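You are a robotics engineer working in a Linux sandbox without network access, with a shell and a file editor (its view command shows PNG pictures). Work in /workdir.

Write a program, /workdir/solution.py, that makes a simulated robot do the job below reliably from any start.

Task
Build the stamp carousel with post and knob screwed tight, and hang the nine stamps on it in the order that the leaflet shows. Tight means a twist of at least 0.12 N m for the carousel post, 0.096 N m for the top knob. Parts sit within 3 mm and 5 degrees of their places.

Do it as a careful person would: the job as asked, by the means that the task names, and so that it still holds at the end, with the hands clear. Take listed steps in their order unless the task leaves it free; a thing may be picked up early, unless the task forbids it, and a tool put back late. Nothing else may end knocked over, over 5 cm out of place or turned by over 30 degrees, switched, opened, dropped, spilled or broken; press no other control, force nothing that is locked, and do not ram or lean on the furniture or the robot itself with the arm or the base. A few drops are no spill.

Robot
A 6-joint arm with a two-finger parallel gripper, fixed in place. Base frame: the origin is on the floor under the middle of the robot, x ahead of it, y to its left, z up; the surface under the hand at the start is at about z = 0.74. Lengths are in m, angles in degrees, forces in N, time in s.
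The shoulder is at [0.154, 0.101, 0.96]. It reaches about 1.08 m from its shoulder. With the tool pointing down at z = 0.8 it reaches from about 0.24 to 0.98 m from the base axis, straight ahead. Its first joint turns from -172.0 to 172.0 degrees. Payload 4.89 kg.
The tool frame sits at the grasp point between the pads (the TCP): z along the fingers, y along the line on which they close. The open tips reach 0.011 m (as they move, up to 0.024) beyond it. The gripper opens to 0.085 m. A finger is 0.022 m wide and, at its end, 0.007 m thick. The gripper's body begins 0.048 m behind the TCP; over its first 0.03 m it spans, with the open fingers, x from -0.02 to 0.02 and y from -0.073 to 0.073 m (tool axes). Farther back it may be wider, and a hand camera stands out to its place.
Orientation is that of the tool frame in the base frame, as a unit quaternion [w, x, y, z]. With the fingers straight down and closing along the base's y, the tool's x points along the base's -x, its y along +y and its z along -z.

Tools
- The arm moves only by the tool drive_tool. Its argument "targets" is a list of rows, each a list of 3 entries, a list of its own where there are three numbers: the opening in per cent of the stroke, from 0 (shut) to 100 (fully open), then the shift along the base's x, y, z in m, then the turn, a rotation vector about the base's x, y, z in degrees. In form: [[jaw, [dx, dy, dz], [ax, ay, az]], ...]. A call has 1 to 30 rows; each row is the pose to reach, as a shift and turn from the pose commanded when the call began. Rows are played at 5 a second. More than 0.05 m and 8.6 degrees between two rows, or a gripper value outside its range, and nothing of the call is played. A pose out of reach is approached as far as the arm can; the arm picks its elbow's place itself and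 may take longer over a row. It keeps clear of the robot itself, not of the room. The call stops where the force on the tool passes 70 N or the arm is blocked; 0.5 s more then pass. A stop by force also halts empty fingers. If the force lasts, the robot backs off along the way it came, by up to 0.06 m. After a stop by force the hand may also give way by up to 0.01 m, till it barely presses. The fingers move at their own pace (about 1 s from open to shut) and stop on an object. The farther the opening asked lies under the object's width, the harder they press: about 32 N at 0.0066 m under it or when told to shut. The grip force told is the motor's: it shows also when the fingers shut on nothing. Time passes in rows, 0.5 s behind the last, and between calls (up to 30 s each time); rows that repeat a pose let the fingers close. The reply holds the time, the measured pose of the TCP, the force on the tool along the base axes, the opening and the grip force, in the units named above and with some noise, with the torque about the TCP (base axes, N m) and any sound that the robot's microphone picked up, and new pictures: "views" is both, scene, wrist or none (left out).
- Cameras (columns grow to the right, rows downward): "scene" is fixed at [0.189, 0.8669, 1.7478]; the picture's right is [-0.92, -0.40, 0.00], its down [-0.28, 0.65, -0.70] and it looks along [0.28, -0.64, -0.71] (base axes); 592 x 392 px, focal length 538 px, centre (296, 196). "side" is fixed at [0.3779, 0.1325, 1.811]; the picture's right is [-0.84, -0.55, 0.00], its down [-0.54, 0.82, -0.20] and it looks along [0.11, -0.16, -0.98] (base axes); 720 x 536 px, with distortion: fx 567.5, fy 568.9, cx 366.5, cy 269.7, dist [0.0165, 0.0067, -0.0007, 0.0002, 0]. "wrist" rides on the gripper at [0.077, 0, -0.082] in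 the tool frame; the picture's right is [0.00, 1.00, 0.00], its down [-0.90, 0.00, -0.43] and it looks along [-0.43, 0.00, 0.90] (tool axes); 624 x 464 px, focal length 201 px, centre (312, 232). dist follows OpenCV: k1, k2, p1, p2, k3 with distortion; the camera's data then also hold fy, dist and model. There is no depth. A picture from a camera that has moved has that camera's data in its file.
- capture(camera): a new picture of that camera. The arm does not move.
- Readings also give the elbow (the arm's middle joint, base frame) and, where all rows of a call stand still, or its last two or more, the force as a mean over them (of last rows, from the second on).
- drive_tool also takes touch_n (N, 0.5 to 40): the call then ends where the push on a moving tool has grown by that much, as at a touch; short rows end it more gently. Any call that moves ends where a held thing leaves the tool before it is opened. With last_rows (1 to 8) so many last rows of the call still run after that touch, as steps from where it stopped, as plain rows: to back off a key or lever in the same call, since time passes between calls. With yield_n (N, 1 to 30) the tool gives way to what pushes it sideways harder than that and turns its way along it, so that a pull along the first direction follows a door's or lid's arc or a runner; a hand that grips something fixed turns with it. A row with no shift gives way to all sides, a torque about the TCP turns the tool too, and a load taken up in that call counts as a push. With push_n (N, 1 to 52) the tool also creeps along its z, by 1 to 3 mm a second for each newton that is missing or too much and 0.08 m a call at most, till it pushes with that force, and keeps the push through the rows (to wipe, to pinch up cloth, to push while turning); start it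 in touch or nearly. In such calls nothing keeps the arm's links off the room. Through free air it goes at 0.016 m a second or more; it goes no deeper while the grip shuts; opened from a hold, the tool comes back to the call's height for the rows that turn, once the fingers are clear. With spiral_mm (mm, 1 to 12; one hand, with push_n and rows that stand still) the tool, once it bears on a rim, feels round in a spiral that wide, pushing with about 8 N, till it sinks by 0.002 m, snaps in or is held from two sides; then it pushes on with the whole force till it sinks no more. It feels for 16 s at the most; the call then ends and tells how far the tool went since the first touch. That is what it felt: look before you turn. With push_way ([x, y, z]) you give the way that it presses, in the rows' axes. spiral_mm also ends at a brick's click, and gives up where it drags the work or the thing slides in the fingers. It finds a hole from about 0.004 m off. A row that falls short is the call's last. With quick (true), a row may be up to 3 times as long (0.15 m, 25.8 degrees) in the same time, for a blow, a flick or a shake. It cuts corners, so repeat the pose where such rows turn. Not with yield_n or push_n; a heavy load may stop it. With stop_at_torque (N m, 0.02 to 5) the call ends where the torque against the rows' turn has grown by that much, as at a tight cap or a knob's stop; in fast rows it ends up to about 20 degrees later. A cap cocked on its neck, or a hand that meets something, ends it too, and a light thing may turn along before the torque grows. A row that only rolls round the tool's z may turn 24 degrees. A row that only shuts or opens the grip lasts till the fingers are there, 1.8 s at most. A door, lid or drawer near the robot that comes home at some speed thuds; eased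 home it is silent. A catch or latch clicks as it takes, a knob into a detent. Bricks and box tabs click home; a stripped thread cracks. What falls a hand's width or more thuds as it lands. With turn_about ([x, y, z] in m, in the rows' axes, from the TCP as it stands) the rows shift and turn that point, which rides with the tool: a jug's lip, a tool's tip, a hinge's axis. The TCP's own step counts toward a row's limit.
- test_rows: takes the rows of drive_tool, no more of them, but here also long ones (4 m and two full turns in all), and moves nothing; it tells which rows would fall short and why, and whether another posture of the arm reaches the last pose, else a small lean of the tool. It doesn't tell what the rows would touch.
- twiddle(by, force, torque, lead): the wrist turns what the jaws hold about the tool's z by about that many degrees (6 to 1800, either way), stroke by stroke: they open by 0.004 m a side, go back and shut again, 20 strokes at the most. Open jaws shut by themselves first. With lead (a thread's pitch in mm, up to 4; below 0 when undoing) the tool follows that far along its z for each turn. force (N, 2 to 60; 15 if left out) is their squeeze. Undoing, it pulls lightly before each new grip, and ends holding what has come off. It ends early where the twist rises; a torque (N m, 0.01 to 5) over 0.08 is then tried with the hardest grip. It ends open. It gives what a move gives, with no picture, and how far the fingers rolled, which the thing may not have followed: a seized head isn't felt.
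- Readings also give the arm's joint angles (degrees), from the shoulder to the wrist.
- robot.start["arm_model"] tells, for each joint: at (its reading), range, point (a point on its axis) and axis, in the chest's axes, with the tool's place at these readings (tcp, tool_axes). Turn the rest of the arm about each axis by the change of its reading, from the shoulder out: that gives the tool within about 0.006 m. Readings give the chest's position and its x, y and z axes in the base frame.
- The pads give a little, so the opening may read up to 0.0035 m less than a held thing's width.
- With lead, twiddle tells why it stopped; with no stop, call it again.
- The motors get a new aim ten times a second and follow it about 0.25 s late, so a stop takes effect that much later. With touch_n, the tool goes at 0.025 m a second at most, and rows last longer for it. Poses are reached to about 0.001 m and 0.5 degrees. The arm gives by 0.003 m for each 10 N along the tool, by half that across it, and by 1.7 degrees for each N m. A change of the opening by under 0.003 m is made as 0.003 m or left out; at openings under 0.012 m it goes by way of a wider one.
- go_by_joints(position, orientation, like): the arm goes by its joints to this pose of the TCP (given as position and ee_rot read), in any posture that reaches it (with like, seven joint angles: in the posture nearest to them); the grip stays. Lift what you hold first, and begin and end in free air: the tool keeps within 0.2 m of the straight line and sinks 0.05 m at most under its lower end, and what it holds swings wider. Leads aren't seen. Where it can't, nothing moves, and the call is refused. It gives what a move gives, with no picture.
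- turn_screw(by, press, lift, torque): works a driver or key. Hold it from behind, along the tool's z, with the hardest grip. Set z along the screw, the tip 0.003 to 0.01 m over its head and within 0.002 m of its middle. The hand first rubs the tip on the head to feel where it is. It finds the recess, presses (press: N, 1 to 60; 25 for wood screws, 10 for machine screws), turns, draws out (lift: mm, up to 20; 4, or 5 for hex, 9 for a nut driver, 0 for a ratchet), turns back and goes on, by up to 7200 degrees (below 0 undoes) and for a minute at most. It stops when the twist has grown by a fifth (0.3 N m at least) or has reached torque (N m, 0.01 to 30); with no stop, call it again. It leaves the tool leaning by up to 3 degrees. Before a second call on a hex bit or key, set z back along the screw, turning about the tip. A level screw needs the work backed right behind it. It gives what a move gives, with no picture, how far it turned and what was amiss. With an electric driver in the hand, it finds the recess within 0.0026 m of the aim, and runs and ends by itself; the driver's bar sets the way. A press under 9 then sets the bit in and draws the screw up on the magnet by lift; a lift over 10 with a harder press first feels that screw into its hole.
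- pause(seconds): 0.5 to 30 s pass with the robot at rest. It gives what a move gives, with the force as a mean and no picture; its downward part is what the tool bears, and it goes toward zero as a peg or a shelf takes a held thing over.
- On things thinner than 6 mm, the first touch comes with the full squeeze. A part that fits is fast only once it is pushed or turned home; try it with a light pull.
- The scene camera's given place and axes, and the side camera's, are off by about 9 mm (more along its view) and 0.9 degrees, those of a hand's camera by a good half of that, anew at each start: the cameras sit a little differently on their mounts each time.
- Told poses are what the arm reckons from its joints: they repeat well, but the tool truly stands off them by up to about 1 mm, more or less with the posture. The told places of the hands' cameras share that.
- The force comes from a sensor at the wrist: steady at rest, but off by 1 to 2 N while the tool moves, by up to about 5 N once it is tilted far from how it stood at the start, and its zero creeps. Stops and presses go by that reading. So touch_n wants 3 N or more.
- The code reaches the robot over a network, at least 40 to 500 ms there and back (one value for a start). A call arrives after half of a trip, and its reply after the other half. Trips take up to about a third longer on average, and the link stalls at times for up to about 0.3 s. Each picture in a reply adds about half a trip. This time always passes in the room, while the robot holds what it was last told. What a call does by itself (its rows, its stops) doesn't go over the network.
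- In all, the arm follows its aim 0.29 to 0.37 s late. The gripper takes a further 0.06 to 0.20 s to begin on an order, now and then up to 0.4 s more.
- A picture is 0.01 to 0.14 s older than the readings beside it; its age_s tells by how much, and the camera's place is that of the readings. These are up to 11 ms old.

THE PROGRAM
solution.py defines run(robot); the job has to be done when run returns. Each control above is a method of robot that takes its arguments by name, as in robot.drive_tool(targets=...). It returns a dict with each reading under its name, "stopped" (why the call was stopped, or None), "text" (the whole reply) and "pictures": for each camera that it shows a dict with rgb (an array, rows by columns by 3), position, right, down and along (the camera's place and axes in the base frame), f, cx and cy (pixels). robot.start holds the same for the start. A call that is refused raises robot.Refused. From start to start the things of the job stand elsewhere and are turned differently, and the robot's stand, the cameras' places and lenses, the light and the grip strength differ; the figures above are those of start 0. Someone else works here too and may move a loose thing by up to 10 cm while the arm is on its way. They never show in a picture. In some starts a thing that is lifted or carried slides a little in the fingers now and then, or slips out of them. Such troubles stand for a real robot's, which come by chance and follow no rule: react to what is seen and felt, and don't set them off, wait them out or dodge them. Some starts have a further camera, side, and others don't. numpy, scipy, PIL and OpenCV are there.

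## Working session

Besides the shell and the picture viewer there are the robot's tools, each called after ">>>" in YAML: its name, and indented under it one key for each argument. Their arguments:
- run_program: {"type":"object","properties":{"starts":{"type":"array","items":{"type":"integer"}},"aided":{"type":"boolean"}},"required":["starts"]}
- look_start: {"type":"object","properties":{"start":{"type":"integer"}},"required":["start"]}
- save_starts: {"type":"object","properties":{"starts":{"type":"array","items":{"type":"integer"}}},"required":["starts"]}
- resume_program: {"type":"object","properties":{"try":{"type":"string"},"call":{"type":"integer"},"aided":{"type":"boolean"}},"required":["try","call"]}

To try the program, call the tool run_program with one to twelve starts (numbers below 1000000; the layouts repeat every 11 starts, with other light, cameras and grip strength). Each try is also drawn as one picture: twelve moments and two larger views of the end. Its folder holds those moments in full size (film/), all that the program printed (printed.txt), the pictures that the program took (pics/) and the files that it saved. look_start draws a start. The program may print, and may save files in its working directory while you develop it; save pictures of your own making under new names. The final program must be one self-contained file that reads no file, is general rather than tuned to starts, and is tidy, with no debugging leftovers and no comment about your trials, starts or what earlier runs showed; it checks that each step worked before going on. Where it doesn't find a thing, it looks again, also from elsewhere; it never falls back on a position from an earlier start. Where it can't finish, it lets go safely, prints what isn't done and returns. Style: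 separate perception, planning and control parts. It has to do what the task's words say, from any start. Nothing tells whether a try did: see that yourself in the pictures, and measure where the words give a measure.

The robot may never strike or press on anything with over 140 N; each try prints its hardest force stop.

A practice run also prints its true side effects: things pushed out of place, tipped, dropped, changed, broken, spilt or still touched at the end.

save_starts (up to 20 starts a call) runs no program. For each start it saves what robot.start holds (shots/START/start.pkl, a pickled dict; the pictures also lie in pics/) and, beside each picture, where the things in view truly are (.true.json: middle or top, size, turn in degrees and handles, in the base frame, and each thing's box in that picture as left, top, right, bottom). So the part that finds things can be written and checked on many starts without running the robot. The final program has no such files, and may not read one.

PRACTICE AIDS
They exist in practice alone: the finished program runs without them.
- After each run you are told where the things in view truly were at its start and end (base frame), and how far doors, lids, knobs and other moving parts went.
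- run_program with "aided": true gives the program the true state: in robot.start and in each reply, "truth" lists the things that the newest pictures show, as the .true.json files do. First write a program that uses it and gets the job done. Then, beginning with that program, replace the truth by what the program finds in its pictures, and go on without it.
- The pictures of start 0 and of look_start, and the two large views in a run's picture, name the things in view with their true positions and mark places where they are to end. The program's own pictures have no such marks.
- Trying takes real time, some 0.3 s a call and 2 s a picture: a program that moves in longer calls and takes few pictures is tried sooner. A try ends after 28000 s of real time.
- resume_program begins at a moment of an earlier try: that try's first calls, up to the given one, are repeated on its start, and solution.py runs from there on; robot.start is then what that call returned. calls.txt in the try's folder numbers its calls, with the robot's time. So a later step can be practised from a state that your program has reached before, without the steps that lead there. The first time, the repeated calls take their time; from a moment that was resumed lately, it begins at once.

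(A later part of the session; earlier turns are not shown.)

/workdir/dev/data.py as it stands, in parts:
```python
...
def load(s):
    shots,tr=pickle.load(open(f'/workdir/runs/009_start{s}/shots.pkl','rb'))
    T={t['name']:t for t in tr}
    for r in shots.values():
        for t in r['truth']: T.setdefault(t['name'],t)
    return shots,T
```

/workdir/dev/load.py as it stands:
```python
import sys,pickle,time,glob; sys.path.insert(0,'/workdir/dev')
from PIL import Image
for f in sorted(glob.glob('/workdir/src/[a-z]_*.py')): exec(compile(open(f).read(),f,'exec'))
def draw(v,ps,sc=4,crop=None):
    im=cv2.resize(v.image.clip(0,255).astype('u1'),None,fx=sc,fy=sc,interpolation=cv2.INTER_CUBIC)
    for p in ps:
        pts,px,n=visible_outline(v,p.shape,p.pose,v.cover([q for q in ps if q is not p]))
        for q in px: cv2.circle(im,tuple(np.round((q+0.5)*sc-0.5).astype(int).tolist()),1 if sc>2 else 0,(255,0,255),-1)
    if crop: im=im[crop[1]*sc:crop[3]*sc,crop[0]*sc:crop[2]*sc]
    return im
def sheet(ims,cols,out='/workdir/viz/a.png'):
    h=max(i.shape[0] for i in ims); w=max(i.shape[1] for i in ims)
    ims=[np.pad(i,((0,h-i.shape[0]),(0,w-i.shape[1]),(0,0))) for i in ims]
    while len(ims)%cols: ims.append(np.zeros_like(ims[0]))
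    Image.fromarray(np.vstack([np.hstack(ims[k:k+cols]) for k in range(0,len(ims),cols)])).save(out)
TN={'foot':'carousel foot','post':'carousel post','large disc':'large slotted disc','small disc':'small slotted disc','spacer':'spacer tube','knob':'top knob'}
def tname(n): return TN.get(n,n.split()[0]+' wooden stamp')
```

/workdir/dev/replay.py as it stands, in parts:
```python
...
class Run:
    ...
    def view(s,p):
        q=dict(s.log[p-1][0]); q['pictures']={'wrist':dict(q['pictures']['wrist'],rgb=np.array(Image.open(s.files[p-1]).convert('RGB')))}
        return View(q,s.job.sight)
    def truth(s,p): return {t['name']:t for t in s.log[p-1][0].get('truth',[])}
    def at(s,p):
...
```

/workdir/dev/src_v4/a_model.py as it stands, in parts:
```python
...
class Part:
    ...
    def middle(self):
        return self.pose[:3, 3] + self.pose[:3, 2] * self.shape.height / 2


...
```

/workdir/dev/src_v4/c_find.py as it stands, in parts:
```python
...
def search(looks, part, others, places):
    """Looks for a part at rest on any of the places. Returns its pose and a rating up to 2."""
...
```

>>> run_program:
  starts: [53,56,57,64,65,66,69,70]
  aided: true

```text
start 53: the program ran to its end; ended at 1311 s after 401 calls; force stops 0; side effects: none; picture: runs/027_start53/film.png
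truly, at the start (base frame, m): spacer tube middle [0.862, 0.042, 0.781], turned -90.0 degrees; large slotted disc middle [0.783, 0.152, 0.756], turned -90.0 degrees; red wooden stamp middle [0.632, -0.084, 0.78], turned -39.0 degrees; orange wooden stamp middle [0.638, 0.042, 0.78], turned -41.0 degrees; yellow wooden stamp middle [0.679, -0.337, 0.78], turned -101.0 degrees; green wooden stamp middle [0.627, 0.247, 0.78], turned -90.0 degrees; blue wooden stamp middle [0.871, -0.008, 0.78], turned -2.0 degrees; small slotted disc middle [0.834, -0.259, 0.756], turned 1.0 degrees; pink wooden stamp middle [0.612, 0.142, 0.78], turned 169.0 degrees; purple wooden stamp middle [0.69, -0.243, 0.78], turned -85.0 degrees; teal wooden stamp middle [0.588, 0.093, 0.78], turned 83.0 degrees; white wooden stamp middle [0.669, 0.346, 0.753], turned 3.0 degrees; carousel post middle [0.842, -0.163, 0.835], turned -90.0 degrees; top knob middle [0.889, -0.384, 0.759], turned 106.0 degrees; carousel foot middle [0.747, -0.048, 0.761], turned -90.0 degrees; green work board middle [0.737, -0.048, 0.748], turned -90.0 degrees
truly, at the end (base frame, m): spacer tube middle [0.746, -0.047, 0.883], turned -106.0 degrees; large slotted disc middle [0.747, -0.047, 0.838], turned -90.0 degrees; red wooden stamp middle [0.676, -0.047, 0.819], turned -71.0 degrees; orange wooden stamp middle [0.725, -0.114, 0.819], turned -103.0 degrees; yellow wooden stamp middle [0.803, -0.088, 0.819], turned 176.0 degrees; green wooden stamp middle [0.803, -0.006, 0.819], turned -158.0 degrees; blue wooden stamp middle [0.725, 0.02, 0.819], turned -75.0 degrees; small slotted disc middle [0.747, -0.047, 0.928], turned 0.0 degrees; pink wooden stamp middle [0.701, -0.047, 0.909], turned 78.0 degrees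; purple wooden stamp middle [0.747, -0.093, 0.909], turned -37.0 degrees; teal wooden stamp middle [0.793, -0.047, 0.909], turned -21.0 degrees; white wooden stamp middle [0.747, -0.001, 0.909], turned 15.0 degrees; carousel post middle [0.747, -0.047, 0.857], turned -91.0 degrees; top knob middle [0.747, -0.047, 0.952], turned 96.0 degrees; carousel foot middle [0.747, -0.047, 0.761], turned -91.0 degrees; green work board middle [0.737, -0.048, 0.748], turned -90.0 degrees
knob: it slipped out of the fingers.
The carousel is built and all nine stamps hang on it.

start 56: the program ran to its end; ended at 2161 s after 665 calls; force stops 0; side effects: hung white on the floor; picture: runs/027_start56/film.png
truly, at the start (base frame, m): spacer tube middle [0.812, -0.008, 0.781], turned -90.0 degrees; large slotted disc middle [0.733, 0.102, 0.756], turned -90.0 degrees; red wooden stamp middle [0.807, -0.436, 0.78], turned 59.0 degrees; orange wooden stamp middle [0.616, 0.001, 0.78], turned -39.0 degrees; yellow wooden stamp middle [0.618, -0.217, 0.78], turned -64.0 degrees; green wooden stamp middle [0.577, 0.197, 0.78], turned -90.0 degrees; blue wooden stamp middle [0.543, -0.211, 0.78], turned -96.0 degrees; small slotted disc middle [0.737, -0.323, 0.756], turned -90.0 degrees; pink wooden stamp middle [0.597, 0.139, 0.78], turned 31.0 degrees; purple wooden stamp middle [0.831, -0.316, 0.78], turned 2.0 degrees; teal wooden stamp middle [0.602, -0.1, 0.78], turned 74.0 degrees; white wooden stamp middle [0.536, 0.145, 0.78], turned 61.0 degrees; carousel post middle [0.792, -0.213, 0.835], turned -90.0 degrees; top knob middle [0.747, -0.431, 0.759], turned 116.0 degrees; carousel foot middle [0.697, -0.098, 0.761], turned -90.0 degrees; green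 work board middle [0.687, -0.098, 0.748], turned -90.0 degrees
truly, at the end (base frame, m): spacer tube middle [0.696, -0.098, 0.883], turned -108.0 degrees; large slotted disc middle [0.697, -0.098, 0.838], turned -89.0 degrees; red wooden stamp middle [0.626, -0.099, 0.819], turned -9.0 degrees; orange wooden stamp middle [0.676, -0.165, 0.819], turned -116.0 degrees; yellow wooden stamp middle [0.754, -0.138, 0.819], turned 35.0 degrees; green wooden stamp middle [0.752, -0.056, 0.819], turned -157.0 degrees; blue wooden stamp middle [0.673, -0.032, 0.819], turned -168.0 degrees; small slotted disc middle [0.697, -0.098, 0.928], turned -90.0 degrees; pink wooden stamp middle [0.652, -0.097, 0.909], turned -57.0 degrees; purple wooden stamp middle [0.696, -0.145, 0.909], turned 50.0 degrees; teal wooden stamp middle [0.743, -0.099, 0.909], turned 47.0 degrees; white wooden stamp middle [0.421, -0.07, 0.013], turned 39.0 degrees; carousel post middle [0.697, -0.098, 0.857], turned -92.0 degrees; top knob middle [0.697, -0.098, 0.952], turned 111.0 degrees; carousel foot middle [0.697, -0.098, 0.761], turned -91.0 degrees; green work board middle [0.687, -0.098, 0.748], turned -90.0 degrees
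post: it slipped out of the fingers.
large disc: the fingers did not close on it.
large disc: it slipped out of the fingers.
yellow stamp: it slipped out of the fingers.
small disc: it slipped out of the fingers.
white stamp: it slipped out of the fingers.
white stamp: there is no room to take it.
white stamp: there is no room to take it.
white stamp: there is no room to take it.
white stamp: there is no room to take it.
white stamp: there is no room to take it.
teal stamp: it slipped out of the fingers.
purple stamp: it slipped out of the fingers.
Not done: white stamp.

start 57: the program ran to its end; ended at 1617 s after 547 calls; force stops 0; side effects: none; picture: runs/027_start57/film.png
truly, at the start (base frame, m): spacer tube middle [0.58, -0.012, 0.781], turned -80.0 degrees; large slotted disc middle [0.683, 0.102, 0.756], turned -90.0 degrees; red wooden stamp middle [0.485, -0.336, 0.78], turned 100.0 degrees; orange wooden stamp middle [0.511, 0.013, 0.78], turned -4.0 degrees; yellow wooden stamp middle [0.595, -0.269, 0.78], turned -22.0 degrees; green wooden stamp middle [0.527, 0.197, 0.78], turned -90.0 degrees; blue wooden stamp middle [0.791, -0.271, 0.78], turned 59.0 degrees; small slotted disc middle [0.687, -0.323, 0.756], turned -90.0 degrees; pink wooden stamp middle [0.517, 0.073, 0.78], turned -160.0 degrees; purple wooden stamp middle [0.56, -0.339, 0.78], turned 15.0 degrees; teal wooden stamp middle [0.519, -0.215, 0.78], turned 156.0 degrees; white wooden stamp middle [0.604, 0.243, 0.78], turned -177.0 degrees; carousel post middle [0.742, -0.213, 0.835], turned -90.0 degrees; top knob middle [0.773, -0.098, 0.759], turned 154.0 degrees; carousel foot middle [0.647, -0.098, 0.761], turned -90.0 degrees; green work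 board middle [0.637, -0.098, 0.748], turned -90.0 degrees
truly, at the end (base frame, m): spacer tube middle [0.646, -0.098, 0.883], turned -106.0 degrees; large slotted disc middle [0.647, -0.098, 0.838], turned -91.0 degrees; red wooden stamp middle [0.577, -0.097, 0.819], turned 25.0 degrees; orange wooden stamp middle [0.624, -0.164, 0.819], turned 107.0 degrees; yellow wooden stamp middle [0.702, -0.14, 0.819], turned 41.0 degrees; green wooden stamp middle [0.704, -0.058, 0.819], turned 176.0 degrees; blue wooden stamp middle [0.626, -0.031, 0.819], turned -72.0 degrees; small slotted disc middle [0.647, -0.098, 0.928], turned -89.0 degrees; pink wooden stamp middle [0.599, -0.099, 0.909], turned 110.0 degrees; purple wooden stamp middle [0.647, -0.145, 0.909], turned -90.0 degrees; teal wooden stamp middle [0.692, -0.098, 0.909], turned 109.0 degrees; white wooden stamp middle [0.646, -0.052, 0.909], turned 138.0 degrees; carousel post middle [0.647, -0.098, 0.857], turned -76.0 degrees; top knob middle [0.647, -0.098, 0.952], turned 92.0 degrees; carousel foot middle [0.647, -0.098, 0.761], turned -90.0 degrees; green work board middle [0.637, -0.098, 0.748], turned -90.0 degrees
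large disc: it slipped out of the fingers.
large disc: it slipped out of the fingers.
blue stamp: it slipped out of the fingers.
blue stamp: it slipped out of the fingers.
green stamp: it slipped out of the fingers.
small disc: it slipped out of the fingers.
purple stamp: it slipped out of the fingers.
The carousel is built and all nine stamps hang on it.

start 64: the program ran to its end; ended at 3547 s after 1152 calls; force stops 0; side effects: hung orange on the floor; picture: runs/027_start64/film.png
truly, at the start (base frame, m): spacer tube middle [0.862, 0.042, 0.781], turned -90.0 degrees; large slotted disc middle [0.783, 0.152, 0.756], turned -90.0 degrees; red wooden stamp middle [0.632, -0.084, 0.78], turned -39.0 degrees; orange wooden stamp middle [0.638, 0.042, 0.78], turned -41.0 degrees; yellow wooden stamp middle [0.679, -0.337, 0.78], turned -101.0 degrees; green wooden stamp middle [0.627, 0.247, 0.78], turned -90.0 degrees; blue wooden stamp middle [0.871, -0.008, 0.78], turned -2.0 degrees; small slotted disc middle [0.834, -0.259, 0.756], turned 1.0 degrees; pink wooden stamp middle [0.612, 0.142, 0.78], turned 169.0 degrees; purple wooden stamp middle [0.69, -0.243, 0.78], turned -85.0 degrees; teal wooden stamp middle [0.588, 0.093, 0.78], turned 83.0 degrees; white wooden stamp middle [0.669, 0.346, 0.753], turned 3.0 degrees; carousel post middle [0.842, -0.163, 0.835], turned -90.0 degrees; top knob middle [0.889, -0.384, 0.759], turned 106.0 degrees; carousel foot middle [0.747, -0.048, 0.761], turned -90.0 degrees; green work board middle [0.737, -0.048, 0.748], turned -90.0 degrees
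truly, at the end (base frame, m): spacer tube middle [0.747, -0.048, 0.883], turned 68.0 degrees; large slotted disc middle [0.747, -0.048, 0.838], turned -91.0 degrees; red wooden stamp middle [0.677, -0.048, 0.819], turned 13.0 degrees; orange wooden stamp middle [0.265, 0.058, 0.013], turned 110.0 degrees; yellow wooden stamp middle [0.803, -0.091, 0.819], turned 175.0 degrees; green wooden stamp middle [0.804, -0.008, 0.819], turned -155.0 degrees; blue wooden stamp middle [0.726, 0.019, 0.819], turned -76.0 degrees; small slotted disc middle [0.747, -0.049, 0.928], turned 1.0 degrees; pink wooden stamp middle [0.7, -0.049, 0.909], turned 57.0 degrees; purple wooden stamp middle [0.747, -0.095, 0.909], turned -39.0 degrees; teal wooden stamp middle [0.792, -0.048, 0.909], turned 17.0 degrees; white wooden stamp middle [0.746, -0.002, 0.909], turned 14.0 degrees; carousel post middle [0.747, -0.048, 0.857], turned -76.0 degrees; top knob middle [0.747, -0.048, 0.952], turned 107.0 degrees; carousel foot middle [0.747, -0.048, 0.761], turned -91.0 degrees; green work board middle [0.737, -0.048, 0.748], turned -90.0 degrees
post: it slipped out of the fingers.
large disc: it slipped out of the fingers.
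orange stamp: it slipped out of the fingers.
orange stamp: it was not found.
orange stamp: it was not found.
orange stamp: it was not found.
orange stamp: it was not found.
orange stamp: it was not found.
spacer: it slipped out of the fingers.
spacer: something lies where it was to be set down.
While setting down: there is no room to set it down.
While setting down: something lies where it was to be set down.
While setting down: something lies where it was to be set down.
teal stamp: it slipped out of the fingers.
teal stamp: it slipped out of the fingers.
pink stamp: it slipped out of the fingers.
pink stamp: it slipped out of the fingers.
Not done: orange stamp.

start 65: the program ran to its end; ended at 1838 s after 633 calls; force stops 0; side effects: none; picture: runs/027_start65/film.png
truly, at the start (base frame, m): spacer tube middle [0.912, -0.008, 0.781], turned -90.0 degrees; large slotted disc middle [0.833, 0.102, 0.756], turned -90.0 degrees; red wooden stamp middle [0.92, -0.287, 0.78], turned -24.0 degrees; orange wooden stamp middle [0.712, 0.029, 0.78], turned -146.0 degrees; yellow wooden stamp middle [0.659, -0.301, 0.78], turned 99.0 degrees; green wooden stamp middle [0.649, 0.216, 0.78], turned -115.0 degrees; blue wooden stamp middle [0.908, -0.433, 0.78], turned -84.0 degrees; small slotted disc middle [0.784, -0.268, 0.756], turned -6.0 degrees; pink wooden stamp middle [0.668, 0.15, 0.78], turned -36.0 degrees; purple wooden stamp middle [0.688, -0.231, 0.78], turned -84.0 degrees; teal wooden stamp middle [0.672, -0.177, 0.78], turned -163.0 degrees; white wooden stamp middle [0.741, 0.234, 0.78], turned 24.0 degrees; carousel post middle [0.892, -0.213, 0.835], turned -90.0 degrees; top knob middle [0.935, -0.366, 0.759], turned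 -79.0 degrees; carousel foot middle [0.797, -0.098, 0.761], turned -90.0 degrees; green work board middle [0.787, -0.098, 0.748], turned -90.0 degrees
truly, at the end (base frame, m): spacer tube middle [0.796, -0.097, 0.883], turned -118.0 degrees; large slotted disc middle [0.797, -0.098, 0.838], turned -161.0 degrees; red wooden stamp middle [0.727, -0.099, 0.819], turned -76.0 degrees; orange wooden stamp middle [0.776, -0.165, 0.819], turned 166.0 degrees; yellow wooden stamp middle [0.854, -0.137, 0.819], turned 20.0 degrees; green wooden stamp middle [0.853, -0.055, 0.819], turned 137.0 degrees; blue wooden stamp middle [0.774, -0.031, 0.819], turned 174.0 degrees; small slotted disc middle [0.797, -0.098, 0.928], turned 0.0 degrees; pink wooden stamp middle [0.75, -0.098, 0.909], turned -126.0 degrees; purple wooden stamp middle [0.797, -0.144, 0.909], turned -38.0 degrees; teal wooden stamp middle [0.843, -0.098, 0.909], turned 150.0 degrees; white wooden stamp middle [0.797, -0.051, 0.909], turned -22.0 degrees; carousel post middle [0.797, -0.097, 0.857], turned 63.0 degrees; top knob middle [0.797, -0.097, 0.952], turned 42.0 degrees; carousel foot middle [0.797, -0.097, 0.761], turned -91.0 degrees; green work board middle [0.787, -0.098, 0.748], turned -90.0 degrees
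post: it slipped out of the fingers.
green stamp: it slipped out of the fingers.
red stamp: it slipped out of the fingers.
red stamp: it slipped out of the fingers.
spacer: it slipped out of the fingers.
knob: it slipped out of the fingers.
knob: there is no room to take it.
The carousel is built and all nine stamps hang on it.

start 66: the program ran to its end; ended at 1772 s after 587 calls; force stops 0; side effects: none; picture: runs/027_start66/film.png
truly, at the start (base frame, m): spacer tube middle [0.712, 0.092, 0.781], turned -90.0 degrees; large slotted disc middle [0.633, 0.202, 0.756], turned -90.0 degrees; red wooden stamp middle [0.557, -0.108, 0.78], turned 58.0 degrees; orange wooden stamp middle [0.497, 0.116, 0.78], turned 59.0 degrees; yellow wooden stamp middle [0.703, -0.398, 0.753], turned 177.0 degrees; green wooden stamp middle [0.494, 0.282, 0.78], turned -44.0 degrees; blue wooden stamp middle [0.44, 0.064, 0.78], turned -35.0 degrees; small slotted disc middle [0.637, -0.223, 0.756], turned -90.0 degrees; pink wooden stamp middle [0.517, 0.221, 0.78], turned 25.0 degrees; purple wooden stamp middle [0.467, -0.27, 0.78], turned -5.0 degrees; teal wooden stamp middle [0.499, -0.078, 0.78], turned -98.0 degrees; white wooden stamp middle [0.435, 0.35, 0.78], turned -32.0 degrees; carousel post middle [0.692, -0.113, 0.835], turned -90.0 degrees; top knob middle [0.653, -0.371, 0.753], turned -159.0 degrees; carousel foot middle [0.597, 0.002, 0.761], turned -90.0 degrees; green work board middle [0.587, 0.002, 0.748], turned -90.0 degrees
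truly, at the end (base frame, m): spacer tube middle [0.597, 0.003, 0.883], turned -106.0 degrees; large slotted disc middle [0.598, 0.003, 0.838], turned -90.0 degrees; red wooden stamp middle [0.527, 0.003, 0.819], turned -36.0 degrees; orange wooden stamp middle [0.576, -0.064, 0.819], turned -4.0 degrees; yellow wooden stamp middle [0.654, -0.039, 0.819], turned 61.0 degrees; green wooden stamp middle [0.654, 0.044, 0.819], turned -113.0 degrees; blue wooden stamp middle [0.576, 0.069, 0.819], turned 153.0 degrees; small slotted disc middle [0.597, 0.003, 0.928], turned -90.0 degrees; pink wooden stamp middle [0.55, 0.003, 0.909], turned -64.0 degrees; purple wooden stamp middle [0.597, -0.043, 0.909], turned -98.0 degrees; teal wooden stamp middle [0.643, 0.003, 0.909], turned -128.0 degrees; white wooden stamp middle [0.597, 0.049, 0.909], turned -79.0 degrees; carousel post middle [0.597, 0.003, 0.857], turned -101.0 degrees; top knob middle [0.597, 0.003, 0.952], turned -100.0 degrees; carousel foot middle [0.597, 0.003, 0.761], turned -91.0 degrees; green work board middle [0.587, 0.002, 0.748], turned -90.0 degrees
post: it slipped out of the fingers.
large disc: it slipped out of the fingers.
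blue stamp: it slipped out of the fingers.
yellow stamp: it slipped out of the fingers.
small disc: it slipped out of the fingers.
teal stamp: it slipped out of the fingers.
The carousel is built and all nine stamps hang on it.

start 69: the program ran to its end; ended at 2820 s after 959 calls; force stops 0; side effects: hung green on the floor; picture: runs/027_start69/film.png
truly, at the start (base frame, m): spacer tube middle [0.641, 0.104, 0.781], turned -158.0 degrees; large slotted disc middle [0.793, 0.216, 0.756], turned -138.0 degrees; red wooden stamp middle [0.885, -0.119, 0.78], turned 111.0 degrees; orange wooden stamp middle [0.647, 0.054, 0.78], turned 149.0 degrees; yellow wooden stamp middle [0.65, -0.115, 0.78], turned 109.0 degrees; green wooden stamp middle [0.602, 0.247, 0.78], turned 176.0 degrees; blue wooden stamp middle [0.595, -0.17, 0.78], turned 168.0 degrees; small slotted disc middle [0.704, -0.216, 0.756], turned -12.0 degrees; pink wooden stamp middle [0.593, 0.145, 0.78], turned -137.0 degrees; purple wooden stamp middle [0.732, -0.336, 0.78], turned 155.0 degrees; teal wooden stamp middle [0.6, -0.291, 0.78], turned -134.0 degrees; white wooden stamp middle [0.6, 0.295, 0.78], turned 92.0 degrees; carousel post middle [0.842, -0.163, 0.835], turned -90.0 degrees; top knob middle [0.881, -0.32, 0.759], turned 14.0 degrees
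truly, at the end (base frame, m): spacer tube middle [0.747, -0.048, 0.883], turned -158.0 degrees; large slotted disc middle [0.748, -0.048, 0.838], turned -91.0 degrees; red wooden stamp middle [0.677, -0.047, 0.819], turned -11.0 degrees; orange wooden stamp middle [0.725, -0.114, 0.819], turned -95.0 degrees; yellow wooden stamp middle [0.804, -0.089, 0.819], turned 130.0 degrees; green wooden stamp middle [0.308, 0.264, 0.013], turned 67.0 degrees; blue wooden stamp middle [0.726, 0.019, 0.819], turned 78.0 degrees; small slotted disc middle [0.747, -0.048, 0.928], turned -89.0 degrees; pink wooden stamp middle [0.7, -0.048, 0.909], turned 135.0 degrees; purple wooden stamp middle [0.747, -0.093, 0.909], turned -120.0 degrees; teal wooden stamp middle [0.793, -0.047, 0.909], turned -55.0 degrees; white wooden stamp middle [0.746, -0.001, 0.909], turned 136.0 degrees; carousel post middle [0.747, -0.048, 0.857], turned -76.0 degrees; top knob middle [0.747, -0.048, 0.952], turned -93.0 degrees; carousel foot middle [0.747, -0.048, 0.761], turned -90.0 degrees; green work board middle [0.737, -0.048, 0.748], turned -90.0 degrees
large disc: it slipped out of the fingers.
green stamp: it slipped out of the fingers.
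green stamp: it was not found.
green stamp: it was not found.
green stamp: it was not found.
green stamp: it was not found.
green stamp: it was not found.
orange stamp: it slipped out of the fingers.
red stamp: it slipped out of the fingers.
small disc: the fingers did not close on it.
knob: it slipped out of the fingers.
teal stamp: it slipped out of the fingers.
Not done: green stamp.

start 70: the program ran to its end; ended at 1549 s after 517 calls; force stops 0; side effects: none; picture: runs/027_start70/film.png
truly, at the start (base frame, m): spacer tube middle [0.523, 0.273, 0.781], turned -42.0 degrees; large slotted disc middle [0.683, 0.252, 0.756], turned -90.0 degrees; red wooden stamp middle [0.486, -0.06, 0.78], turned -114.0 degrees; orange wooden stamp middle [0.537, 0.217, 0.78], turned -90.0 degrees; yellow wooden stamp middle [0.57, -0.045, 0.78], turned -117.0 degrees; green wooden stamp middle [0.527, 0.347, 0.78], turned -90.0 degrees; blue wooden stamp middle [0.759, 0.088, 0.78], turned -79.0 degrees; small slotted disc middle [0.648, -0.271, 0.756], turned -60.0 degrees; pink wooden stamp middle [0.515, 0.128, 0.78], turned 33.0 degrees; purple wooden stamp middle [0.523, -0.291, 0.78], turned -137.0 degrees; teal wooden stamp middle [0.493, 0.037, 0.78], turned -169.0 degrees; white wooden stamp middle [0.622, 0.393, 0.78], turned 165.0 degrees; carousel post middle [0.742, -0.063, 0.835], turned -90.0 degrees; top knob middle [0.781, -0.32, 0.753], turned 66.0 degrees
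truly, at the end (base frame, m): spacer tube middle [0.646, 0.053, 0.883], turned -28.0 degrees; large slotted disc middle [0.647, 0.054, 0.838], turned -90.0 degrees; red wooden stamp middle [0.577, 0.053, 0.819], turned -177.0 degrees; orange wooden stamp middle [0.625, -0.013, 0.819], turned -153.0 degrees; yellow wooden stamp middle [0.703, 0.013, 0.819], turned -63.0 degrees; green wooden stamp middle [0.703, 0.095, 0.819], turned -160.0 degrees; blue wooden stamp middle [0.625, 0.12, 0.819], turned -18.0 degrees; small slotted disc middle [0.646, 0.053, 0.928], turned -91.0 degrees; pink wooden stamp middle [0.6, 0.054, 0.909], turned 61.0 degrees; purple wooden stamp middle [0.645, 0.007, 0.909], turned -48.0 degrees; teal wooden stamp middle [0.692, 0.052, 0.909], turned 40.0 degrees; white wooden stamp middle [0.647, 0.1, 0.909], turned 134.0 degrees; carousel post middle [0.646, 0.053, 0.857], turned -90.0 degrees; top knob middle [0.646, 0.053, 0.952], turned 109.0 degrees; carousel foot middle [0.646, 0.053, 0.761], turned -91.0 degrees; green work board middle [0.637, 0.052, 0.748], turned -90.0 degrees
large disc: it slipped out of the fingers.
large disc: it slipped out of the fingers.
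small disc: it slipped out of the fingers.
white stamp: it slipped out of the fingers.
The carousel is built and all nine stamps hang on it.
```

```bash
cd /workdir; grep -h -A5 "INJECTED DROP white" runs/027_start56/log.txt | cut -c1-200; grep "white" runs/027_start56/log.txt | cut -c1-170 | tail -22; echo; grep -B3 -A6 "INJECTED DROP orange" runs/027_start64/log.txt | cut -c1-200;  grep -B3 -A6 "INJECTED DROP green" runs/027_start69/log.txt | cut -c1-200
```

```text
1397.5 c423 p92 INJECTED DROP white stamp [0.562, 0.118, 0.913, -14.59, 0.44]
1397.5 c423 p92 RECOVER <run_path>.Trouble: it slipped out of the fingers ['hang', 'travel', 'move', '_play']
1426.0 c433 p96  carousel 4 True [0.6962, -0.0987, 0.7611] lean 0.0 ERR [-0.8, -0.7, 0.1] tilt 0 yaw -91.0
1426.0 c433 p96  turn large disc 5 1.1 true 1
1426.0 c433 p96  turn small disc 0 0.3 true 1
1426.0 c433 p96  measure blue stamp 4 1.60 [-0.3, 0.6, -1.1] [0.6733, -0.0326, 0.8191] lean 0.0 ERR [0.3, -0.6, 0.1] tilt 2 yaw -168.0
1375.1 c414 p91 == white stamp
1381.1 c416 p92  follow white stamp 1 True 1.82 [0.5348, 0.1446, 0.7806] lean 0.0 ERR [-1.2, -0.4, 0.6] tilt 0 yaw 61.0
1392.7 c421 p92  took white stamp [0.535, 0.145, 0.819, 0.0, -0.0]  off [0.1, -0.2, -0.9] 0.0247 [-0.7, 0.1, -0.2]
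1397.5 c423 p92 INJECTED DROP white stamp [0.562, 0.118, 0.913, -14.59, 0.44]
1426.0 c433 p96 LOOK_ROUND ['white stamp']
1441.5 c438 p98  find white stamp 6 1.17 [0.6496, -0.0534, 0.8077] lean 19.2 ERR [228.6, 16.6, 794.7] tilt 92 yaw 39.0
1441.5 c438 p98 == white stamp
1485.2 c449 p103  follow white stamp 5 True 1.24 [0.6523, -0.0509, 0.8077] lean 19.2 ERR [231.3, 19.1, 794.7] tilt 92 yaw 39.0
1503.2 c453 p105 == white stamp
1512.4 c456 p106  follow white stamp 1 False 0.80 None true [0.421, -0.07, 0.013] 92
1521.5 c459 p107  follow white stamp 2 False 1.16 [0.6828, -0.1306, 0.8424] lean 63.6 ERR [261.8, -60.6, 829.4] tilt 92 yaw 39.0
1556.8 c469 p112  follow white stamp 5 False 1.10 [0.6494, -0.0456, 0.8514] lean 4.6 ERR [228.4, 24.4, 838.4] tilt 92 yaw 39.0
1574.1 c473 p114 == white stamp
1616.8 c484 p119  follow white stamp 5 False 1.08 [0.6283, -0.118, 0.8126] lean 11.7 ERR [207.3, -48.0, 799.6] tilt 92 yaw 39.0
1634.2 c488 p121 == white stamp
1640.4 c490 p122  follow white stamp 8 False 0.91 None true [0.421, -0.07, 0.013] 92
1657.6 c493 p123  follow white stamp 2 False 1.11 [0.7328, -0.0761, 0.9537] lean 7.6 ERR [311.8, -6.1, 940.7] tilt 92 yaw 39.0
1665.1 c495 p124  follow white stamp 1 False 0.80 None true [0.421, -0.07, 0.013] 92
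1671.4 c497 p125  follow white stamp 2 False 1.50 [0.6335, -0.0696, 0.8504] lean 10.8 ERR [212.5, 0.4, 837.4] tilt 92 yaw 39.0
1708.8 c507 p130  follow white stamp 5 False 1.17 [0.7328, -0.0487, 0.8104] lean 26.4 ERR [311.8, 21.3, 797.4] tilt 92 yaw 39.0
1726.0 c511 p132 == white stamp
1759.3 c522 p137  follow white stamp 5 False 1.34 [0.6625, -0.0594, 0.8236] lean 66.5 ERR [241.5, 10.6, 810.6] tilt 92 yaw 39.0

 673.9 c210 p50  took orange stamp [0.639, 0.042, 0.818, 135.0, 0.0]  off [0.5, 0.1, -0.3] 0.0248 [-0.2, 0.5, 1.1]
 677.8 c211 p50    drive_tool None [0.6093, -0.0795, 0.9384] [-0.4, 0.6, -0.5] 0.0331   ['heard: thud'] 
 679.7 c212 p50    drive_tool None [0.6094, -0.0795, 0.9384] [-0.1, 0.7, -0.1] 0.0   ['heard: thud, thud'] 
 679.7 c212 p50 INJECTED DROP orange stamp [0.609, -0.08, 0.938, 103.074, 0.037]
 679.7 c212 p50 RECOVER <run_path>.Trouble: it slipped out of the fingers ['hang', 'travel', 'move', '_play']
 704.2 c221 p54  carousel 4 True [0.7473, -0.0483, 0.7604] lean 0.0 ERR [0.3, -0.3, -0.6] tilt 0 yaw -90.0
 704.2 c221 p54  turn large disc 3 -0.9 true -1
 704.2 c221 p54  measure blue stamp 4 1.70 [0.1, 0.4, -0.1] [0.7267, 0.0186, 0.8184] lean 0.0 ERR [0.7, -0.4, -0.6] tilt 1 yaw -76.0
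 704.2 c221 p54  measure green stamp 4 1.83 [0.5, 0.2, -0.1] [0.8046, -0.0081, 0.8184] lean 0.0 ERR [0.6, -0.1, -0.6] tilt 0 yaw -157.0
 704.2 c221 p54  measure yellow stamp 4 1.88 [0.5, -0.1, -0.4] [0.8032, -0.0904, 0.8184] lean 0.0 ERR [0.2, -0.4, -0.6] tilt 2 yaw 178.0
 486.9 c154 p34  took green stamp [0.602, 0.247, 0.818, -75.0, 0.0]  off [0.4, 0.1, 0.2] 0.0249 [0.5, -0.1, 0.0]
 489.6 c155 p34    drive_tool None [0.6438, 0.2051, 0.9384] [0.0, -0.3, -0.5] 0.0333   ['heard: thud'] 
 491.6 c156 p34    drive_tool None [0.6438, 0.2051, 0.9384] [-0.2, -0.3, -0.8] 0.0   ['heard: thud'] 
 491.6 c156 p34 INJECTED DROP green stamp [0.644, 0.205, 0.938, -87.731, 0.241]
 491.6 c156 p34 RECOVER <run_path>.Trouble: it slipped out of the fingers ['hang', 'travel', 'move', '_play']
 514.9 c165 p38  carousel 4 True [0.7463, -0.0482, 0.7602] lean 0.0 ERR [-0.7, -0.2, -0.8] tilt 0 yaw -90.0
 514.9 c165 p38  turn large disc 1 -0.1 true 0
 514.9 c165 p38  measure blue stamp 4 1.62 [-0.1, 0.6, -0.7] [0.7247, 0.0184, 0.8182] lean 0.0 ERR [-0.3, 0.4, -0.8] tilt 2 yaw 78.0
 514.9 c165 p38 LOOK_ROUND ['green stamp']
 528.2 c170 p40  find green stamp 6 0.00 None true [0.308, 0.264, 0.013] 92
```

```bash
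cd /workdir && grep -A60 "INJECTED DROP spacer" runs/027_start64/log.txt | cut -c1-190
```

```text
1746.8 c568 p191 INJECTED DROP spacer [0.723, 0.06, 0.997, 15.061, 0.257]
1746.8 c568 p191 RECOVER <run_path>.Trouble: it slipped out of the fingers ['mount_spacer', 'slip_on', 'travel', 'move', '_play']
1772.8 c577 p195  carousel 4 True [0.7473, -0.0483, 0.7604] lean 0.0 ERR [0.3, -0.3, -0.6] tilt 0 yaw -90.0
1772.8 c577 p195  turn large disc 4 -1.2 true -1
1772.8 c577 p195  measure blue stamp 4 1.70 [0.2, 0.3, -0.3] [0.727, 0.0187, 0.8184] lean 0.0 ERR [1.0, -0.3, -0.6] tilt 1 yaw -76.0
1772.8 c577 p195  measure green stamp 4 1.85 [0.4, 0.2, 0.1] [0.8047, -0.0084, 0.8184] lean 0.0 ERR [0.7, -0.4, -0.6] tilt 0 yaw -157.0
1772.8 c577 p195  measure yellow stamp 4 1.86 [0.5, -0.3, -0.4] [0.803, -0.0906, 0.8184] lean 0.0 ERR [1.0, -0.6, -0.6] tilt 2 yaw 177.0
1772.8 c577 p195  measure red stamp 4 1.95 [-0.2, -0.3, -0.9] [0.6773, -0.0468, 0.8184] lean 0.0 ERR [0.3, 0.2, -0.6] tilt 0 yaw 53.0
1772.8 c577 p195 LOOK_ROUND ['orange stamp', 'spacer']
1787.4 c582 p197  find orange stamp 6 0.00 None true [0.265, 0.058, 0.013] 92
1787.4 c582 p197  find spacer 6 1.75 [0.6902, 0.1572, 0.7577] lean 87.9 ERR [0.2, 0.2, 0.7] tilt 90 yaw -160.0
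1807.6 c588 p200  find orange stamp 9 0.00 None true [0.265, 0.058, 0.013] 92
1823.7 c593 p202  find orange stamp 11 0.00 None true [0.265, 0.058, 0.013] 92
1846.9 c601 p205  find orange stamp 14 0.00 None true [0.265, 0.058, 0.013] 92
1846.9 c601 p205 == spacer
1854.8 c603 p206  find orange stamp 1 0.00 None true [0.265, 0.058, 0.013] 92
1854.8 c603 p206  follow spacer 15 True 1.56 [0.69, 0.1569, 0.7572] lean 88.6 ERR [0.0, -0.1, 0.2] tilt 90 yaw -160.0
1869.0 c608 p206  took spacer [0.696, 0.139, 0.77, 109.638, 0.0]  off [0.4, 0.1, 0.3] 0.0232 [0.5, 0.2, 1.1]
1869.0 c608 p206  set_down spacer None
1876.2 c610 p206    drive_tool spacer [0.732, 0.1652, 0.8229] [0.9, 0.3, 1.7] 0.0228 stopped in row 9: the force on the tool changed by as much a  [] 
1879.1 c612 p207  find orange stamp 1 0.00 None true [0.265, 0.058, 0.013] 92
1879.1 c612 p207 RECOVER <run_path>.Trouble: something lies where it was to be set down ['mount_spacer', 'fetch', 'set_down']
1879.1 c612 p207  set_down spacer 0
1879.1 c612 p207  set_down spacer None
1884.6 c614 p207    drive_tool spacer [0.7467, 0.1507, 0.8223] [0.1, -0.3, 0.5] 0.0228 stopped in row 9: the force on the tool changed by as much a  [] 
1887.5 c616 p208  find orange stamp 1 0.00 None true [0.265, 0.058, 0.013] 92
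1887.5 c616 p208  set_down spacer None
1893.4 c618 p208    drive_tool spacer [0.7622, 0.1499, 0.8219] [0.1, -0.4, 1.2] 0.0228 stopped in row 10: the force on the tool changed by as much   [] 
1896.2 c620 p209  find orange stamp 1 0.00 None true [0.265, 0.058, 0.013] 92
1899.5 c621 p209    drive_tool spacer [0.7617, 0.1505, 0.822] [0.3, -0.2, 1.3] 0.0228 stopped in row 11: the force on the tool changed by as much   [] 
1924.4 c630 p213  carousel 4 True [0.7474, -0.0485, 0.7604] lean 0.0 ERR [0.4, -0.5, -0.6] tilt 0 yaw -90.0
1924.4 c630 p213  turn large disc 4 -1.2 true -1
1924.4 c630 p213  measure blue stamp 4 1.73 [-0.1, 0.2, -0.6] [0.7271, 0.0185, 0.8184] lean 0.0 ERR [1.1, -0.5, -0.6] tilt 1 yaw -76.0
1924.4 c630 p213  measure green stamp 4 1.84 [0.3, 0.1, -0.5] [0.8049, -0.0085, 0.8184] lean 0.0 ERR [0.9, -0.5, -0.6] tilt 0 yaw -157.0
1924.4 c630 p213  measure yellow stamp 4 1.82 [0.3, -0.1, -0.7] [0.8031, -0.0908, 0.8184] lean 0.0 ERR [1.1, -0.8, -0.6] tilt 1 yaw 177.0
1924.4 c630 p213  measure red stamp 4 1.90 [-0.5, -0.1, -0.6] [0.6774, -0.047, 0.8184] lean 0.0 ERR [0.4, -0.0, -0.6] tilt 0 yaw 53.0
1924.4 c630 p213 LOOK_ROUND ['orange stamp', 'spacer']
1939.1 c635 p215  find orange stamp 6 0.00 None true [0.265, 0.058, 0.013] 92
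1939.1 c635 p215  find spacer 6 1.76 [0.7849, 0.1483, 0.7572] lean 88.7 ERR [-0.1, 0.3, 0.2] tilt 90 yaw 34.0
1958.8 c641 p218  find orange stamp 9 0.00 None true [0.265, 0.058, 0.013] 92
1974.9 c646 p220  find orange stamp 11 0.00 None true [0.265, 0.058, 0.013] 92
1998.2 c654 p223  find orange stamp 14 0.00 None true [0.265, 0.058, 0.013] 92
1998.2 c654 p223 == spacer
2005.4 c656 p224  find orange stamp 1 0.00 None true [0.265, 0.058, 0.013] 92
2005.4 c656 p224  follow spacer 15 True 1.70 [0.7849, 0.1481, 0.7574] lean 88.3 ERR [-0.1, 0.1, 0.4] tilt 90 yaw 34.0
2016.9 c659 p224  took spacer [0.793, 0.136, 0.773, 124.463, -15.0]  off [-0.3, -0.2, -0.4] 0.0237 [0.2, 0.4, 1.3]
2016.9 c659 p224  set_down spacer None
2030.3 c662 p224    drive_tool spacer [0.7454, 0.1684, 0.7722] [-0.3, 0.2, 1.4] 0.0237 stopped in row 8: the force on the tool changed by as much a  [] 
2035.8 c665 p225  follow spacer 1 True 1.52 [0.7378, 0.1819, 0.7577] lean 87.8 ERR [-0.2, -0.1, 0.7] tilt 90 yaw 30.0
2047.5 c668 p226  find orange stamp 1 0.00 None true [0.265, 0.058, 0.013] 92
2047.5 c668 p226  follow spacer 1 True 1.65 [0.7377, 0.1818, 0.7584] lean 86.7 ERR [-0.3, -0.2, 1.4] tilt 90 yaw 30.0
2061.6 c674 p226  took spacer [0.752, 0.157, 0.772, -60.168, -35.373]  off [0.1, 0.1, 0.2] 0.0237 [0.8, 0.1, 0.6]
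2061.6 c674 p226  set_down spacer 0
2069.8 c677 p227  grip spacer 0.89 d [-0.7, 0.5, 2.5] th -1.9 w 0.0237 [0.7539, 0.1491, 0.8645] lean 1.9 ERR [0.9, -0.9, -1.5] tilt 177 yaw 66.0
2078.3 c680 p227    drive_tool spacer [0.7444, 0.1648, 0.8108] [0.2, -0.3, 1.5] 0.0237 stopped in row 8: the force on the tool changed by as much a  [] 
2083.6 c683 p228  follow spacer 1 True 1.79 [0.751, 0.1544, 0.7804] lean 0.0 ERR [1.0, -0.6, -0.6] tilt 180 yaw 66.0
2088.7 c685 p229  find orange stamp 1 0.00 None true [0.265, 0.058, 0.013] 92
2088.7 c685 p229  follow spacer 1 True 1.71 [0.7503, 0.1551, 0.7804] lean 0.0 ERR [0.3, 0.1, -0.6] tilt 180 yaw 66.0
2100.5 c690 p229  took spacer [0.75, 0.155, 0.811, -60.0, -0.0]  off [0.2, -0.4, -0.5] 0.0237 [-0.4, -0.3, 1.6]
2109.7 c693 p230  grip spacer 0.98 d [-0.5, 0.6, 1.7] th -0.8 w 0.0237 [0.7481, -0.0489, 0.9971] lean 1.3 ERR [1.1, -0.9, -1.9] tilt 179 yaw 67.0
2122.9 c698 p230    drive_tool spacer [0.7467, -0.0489, 0.9129] [1.5, -1.3, 1.5] 0.0237 stopped in row 10: the force on the tool changed by as much   [] 
```

```bash
cd /workdir && cat > dev/q6.py <<'EOF'
import glob,re,pickle,numpy as np
TN={'post':'carousel post','large disc':'large slotted disc','small disc':'small slotted disc','spacer':'spacer tube','knob':'top knob'}
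rows=[]
for d in sorted(glob.glob('/workdir/runs/*_start*')):
    try: L=open(d+'/log.txt').read().split('\n'); log=pickle.load(open(d+'/log.pkl','rb'))[0]
    except Exception: continue
    for i,l in enumerate(L):
        m=re.search(r'p(\d+) +drive_tool (\w+ stamp|spacer|knob|post) (\[.*?\]) .*left the tool',l); kind='real'
        if not m: m=re.search(r'p(\d+) INJECTED DROP (\w+ stamp|spacer|knob|post) (\[.*?\])',l); kind='inj'
        if not m: continue
        p=int(m[1]); name=TN.get(m[2],m[2].split()[0]+' wooden stamp'); at=np.array(eval(m[3]))[:3]
        t=None
        for q,*_ in log[p:p+8]:
            t=t or next((x for x in q.get('truth',[]) if x['name']==name),None)
        foot=next((x for q,*_ in log for x in q.get('truth',[]) if x['name']=='carousel foot'),None)
        if t and foot:
            c=np.array(t['centre']); rows.append((kind,m[2].split()[-1],round(at[2]-.819,3),round(float(np.linalg.norm((c-at)[:2])),3),t['tilt'],c[2]<.5,(at-foot['centre'])[:2].round(2).tolist(),(c-foot['centre'])[:2].round(2).tolist(),d.split('/')[-1]))
for r in sorted(rows):
    if r[1]=='stamp': print(*r)
print([(r[0],r[1],r[3],r[5]) for r in rows if r[1]!='stamp' and r[3]>.1], sum(r[1]!='stamp' for r in rows))
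EOF
python3 dev/q6.py; python3 - <<'EOF'
exec(open('/workdir/dev/replay.py').read())
r=Run('027_start64'); j=r.at(207); v=r.view(207)
print(j.arm.hand, [(p.name,p.middle.round(3).tolist()) for p in j.parts if p.pose is not None and p.loose])
print({k:t['centre'] for k,t in r.truth(207).items()})
sheet([draw(v,[p for p in j.parts if p.pose is not None],1),draw(r.view(206),[p for p in j.parts if p.pose is not None],1)],2)
b=r.bench; pts=b.cells[b.bare]; print(pts.min(0)-j.axis,pts.max(0)-j.axis)
EOF
```

```text
inj stamp 0.039 0.009 92 False [0.1, -0.1] [0.11, -0.1] 020_start47
inj stamp 0.04 0.005 92 False [-0.1, -0.26] [-0.1, -0.26] 027_start65
inj stamp 0.084 0.001 0 False [-0.1, -0.08] [-0.1, -0.08] 020_start44
inj stamp 0.085 0.001 0 False [-0.09, -0.24] [-0.09, -0.24] 027_start57
inj stamp 0.094 0.056 97 False [-0.14, 0.16] [-0.2, 0.18] 020_start47
inj stamp 0.094 0.235 92 True [-0.13, 0.22] [-0.28, 0.03] 027_start56
inj stamp 0.104 0.051 85 False [0.18, -0.13] [0.13, -0.16] 027_start57
inj stamp 0.112 0.073 99 False [0.08, -0.23] [0.15, -0.24] 027_start69
inj stamp 0.115 0.066 99 False [0.02, 0.31] [-0.0, 0.37] 027_start64
inj stamp 0.117 0.024 0 False [-0.1, 0.07] [-0.11, 0.09] 020_start46
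inj stamp 0.118 0.027 0 False [-0.12, 0.09] [-0.14, 0.11] 020_start46
inj stamp 0.118 0.045 0 False [-0.01, -0.16] [0.03, -0.14] 027_start69
inj stamp 0.119 0.0 0 False [-0.16, -0.24] [-0.16, -0.24] 020_start46
inj stamp 0.119 0.019 0 False [-0.01, -0.14] [-0.03, -0.15] 020_start46
inj stamp 0.119 0.019 92 False [-0.12, 0.03] [-0.14, 0.02] 027_start69
inj stamp 0.119 0.037 0 False [-0.01, 0.17] [-0.03, 0.2] 027_start65
inj stamp 0.119 0.04 0 False [0.12, 0.0] [0.12, -0.04] 020_start46
inj stamp 0.119 0.047 92 False [-0.11, 0.08] [-0.13, 0.12] 027_start66
inj stamp 0.119 0.056 92 False [-0.15, -0.1] [-0.14, -0.16] 027_start64
inj stamp 0.119 0.341 92 True [-0.1, 0.25] [-0.44, 0.31] 027_start69
inj stamp 0.119 0.371 92 True [-0.14, -0.03] [-0.48, 0.11] 027_start64
inj stamp 0.12 0.01 0 False [-0.06, -0.13] [-0.07, -0.12] 027_start56
inj stamp 0.12 0.041 0 False [-0.05, -0.24] [-0.07, -0.27] 020_start47
inj stamp 0.12 0.052 0 False [0.01, 0.15] [-0.02, 0.19] 027_start57
inj stamp 0.12 0.052 92 False [0.06, 0.11] [0.02, 0.15] 020_start47
inj stamp 0.121 0.028 0 False [0.05, -0.13] [0.07, -0.15] 027_start56
inj stamp 0.121 0.04 72 False [-0.03, -0.1] [-0.02, -0.07] 020_start47
inj stamp 0.121 0.065 92 False [-0.08, -0.16] [-0.08, -0.09] 027_start70
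inj stamp 0.122 0.04 0 False [-0.01, 0.17] [-0.01, 0.21] 027_start70
inj stamp 0.134 0.029 76 False [-0.1, 0.05] [-0.07, 0.03] 027_start64
inj stamp 0.142 0.058 92 False [0.1, -0.4] [0.1, -0.45] 027_start66
inj stamp 0.189 0.002 0 False [-0.14, -0.1] [-0.14, -0.1] 027_start66
inj stamp 0.19 0.071 92 False [-0.01, 0.1] [0.06, 0.1] 027_start56
real stamp 0.03 0.05 92 False [-0.12, -0.25] [-0.12, -0.2] 027_start65
real stamp 0.039 0.011 0 False [0.06, 0.42] [0.07, 0.41] 026_start63
real stamp 0.052 0.035 92 False [-0.1, 0.23] [-0.11, 0.26] 027_start64
real stamp 0.073 0.012 0 False [-0.03, -0.43] [-0.03, -0.44] 019_start40
real stamp 0.092 0.075 92 False [-0.09, 0.28] [-0.14, 0.33] 019_start42
real stamp 0.119 0.056 91 False [0.14, -0.17] [0.18, -0.13] 027_start57
real stamp 0.119 0.056 99 False [-0.12, -0.29] [-0.1, -0.34] 026_start54
real stamp 0.119 0.073 99 False [-0.1, 0.01] [-0.17, 0.01] 026_start61
real stamp 0.12 0.047 0 False [0.04, -0.14] [0.01, -0.18] 015_start31
real stamp 0.12 0.051 97 False [-0.15, 0.29] [-0.19, 0.3] 015_start25
real stamp 0.12 0.053 92 False [-0.16, 0.14] [-0.13, 0.1] 027_start64
real stamp 0.12 0.092 92 False [0.12, -0.05] [0.04, -0.1] 013_start26
real stamp 0.139 0.055 0 False [-0.0, -0.09] [-0.03, -0.14] 015_start26
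[('inj', 'post', 0.114, np.False_), ('inj', 'post', 0.11, np.False_), ('inj', 'post', 0.157, np.False_), ('inj', 'spacer', 0.102, np.False_), ('inj', 'post', 0.161, np.False_)] 23
[  0.7317       0.1653       0.8561     119.99711211   0.78269048] [('small disc', [0.835, -0.259, 0.755]), ('white stamp', [0.67, 0.346, 0.753]), ('teal stamp', [0.589, 0.093, 0.78]), ('purple stamp', [0.691, -0.243, 0.78]), ('pink stamp', [0.613, 0.142, 0.78]), ('knob', [0.889, -0.384, 0.758])]
{'spacer tube': [0.726, 0.176, 0.815], 'large slotted disc': [0.748, -0.048, 0.838], 'red wooden stamp': [0.677, -0.047, 0.819], 'orange wooden stamp': [0.265, 0.058, 0.013], 'yellow wooden stamp': [0.802, -0.09, 0.819], 'green wooden stamp': [0.804, -0.008, 0.819], 'blue wooden stamp': [0.726, 0.019, 0.819], 'small slotted disc': [0.834, -0.259, 0.756], 'pink wooden stamp': [0.612, 0.142, 0.78], 'purple wooden stamp': [0.69, -0.243, 0.78], 'teal wooden stamp': [0.588, 0.093, 0.78], 'white wooden stamp': [0.669, 0.346, 0.753], 'carousel post': [0.747, -0.048, 0.857], 'top knob': [0.889, -0.384, 0.759], 'carousel foot': [0.747, -0.048, 0.761], 'green work board': [0.737, -0.048, 0.748]}
[-0.22482687 -0.73489201 -0.74538279] [ 0.44517313  0.45010799 -0.74538279]
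```

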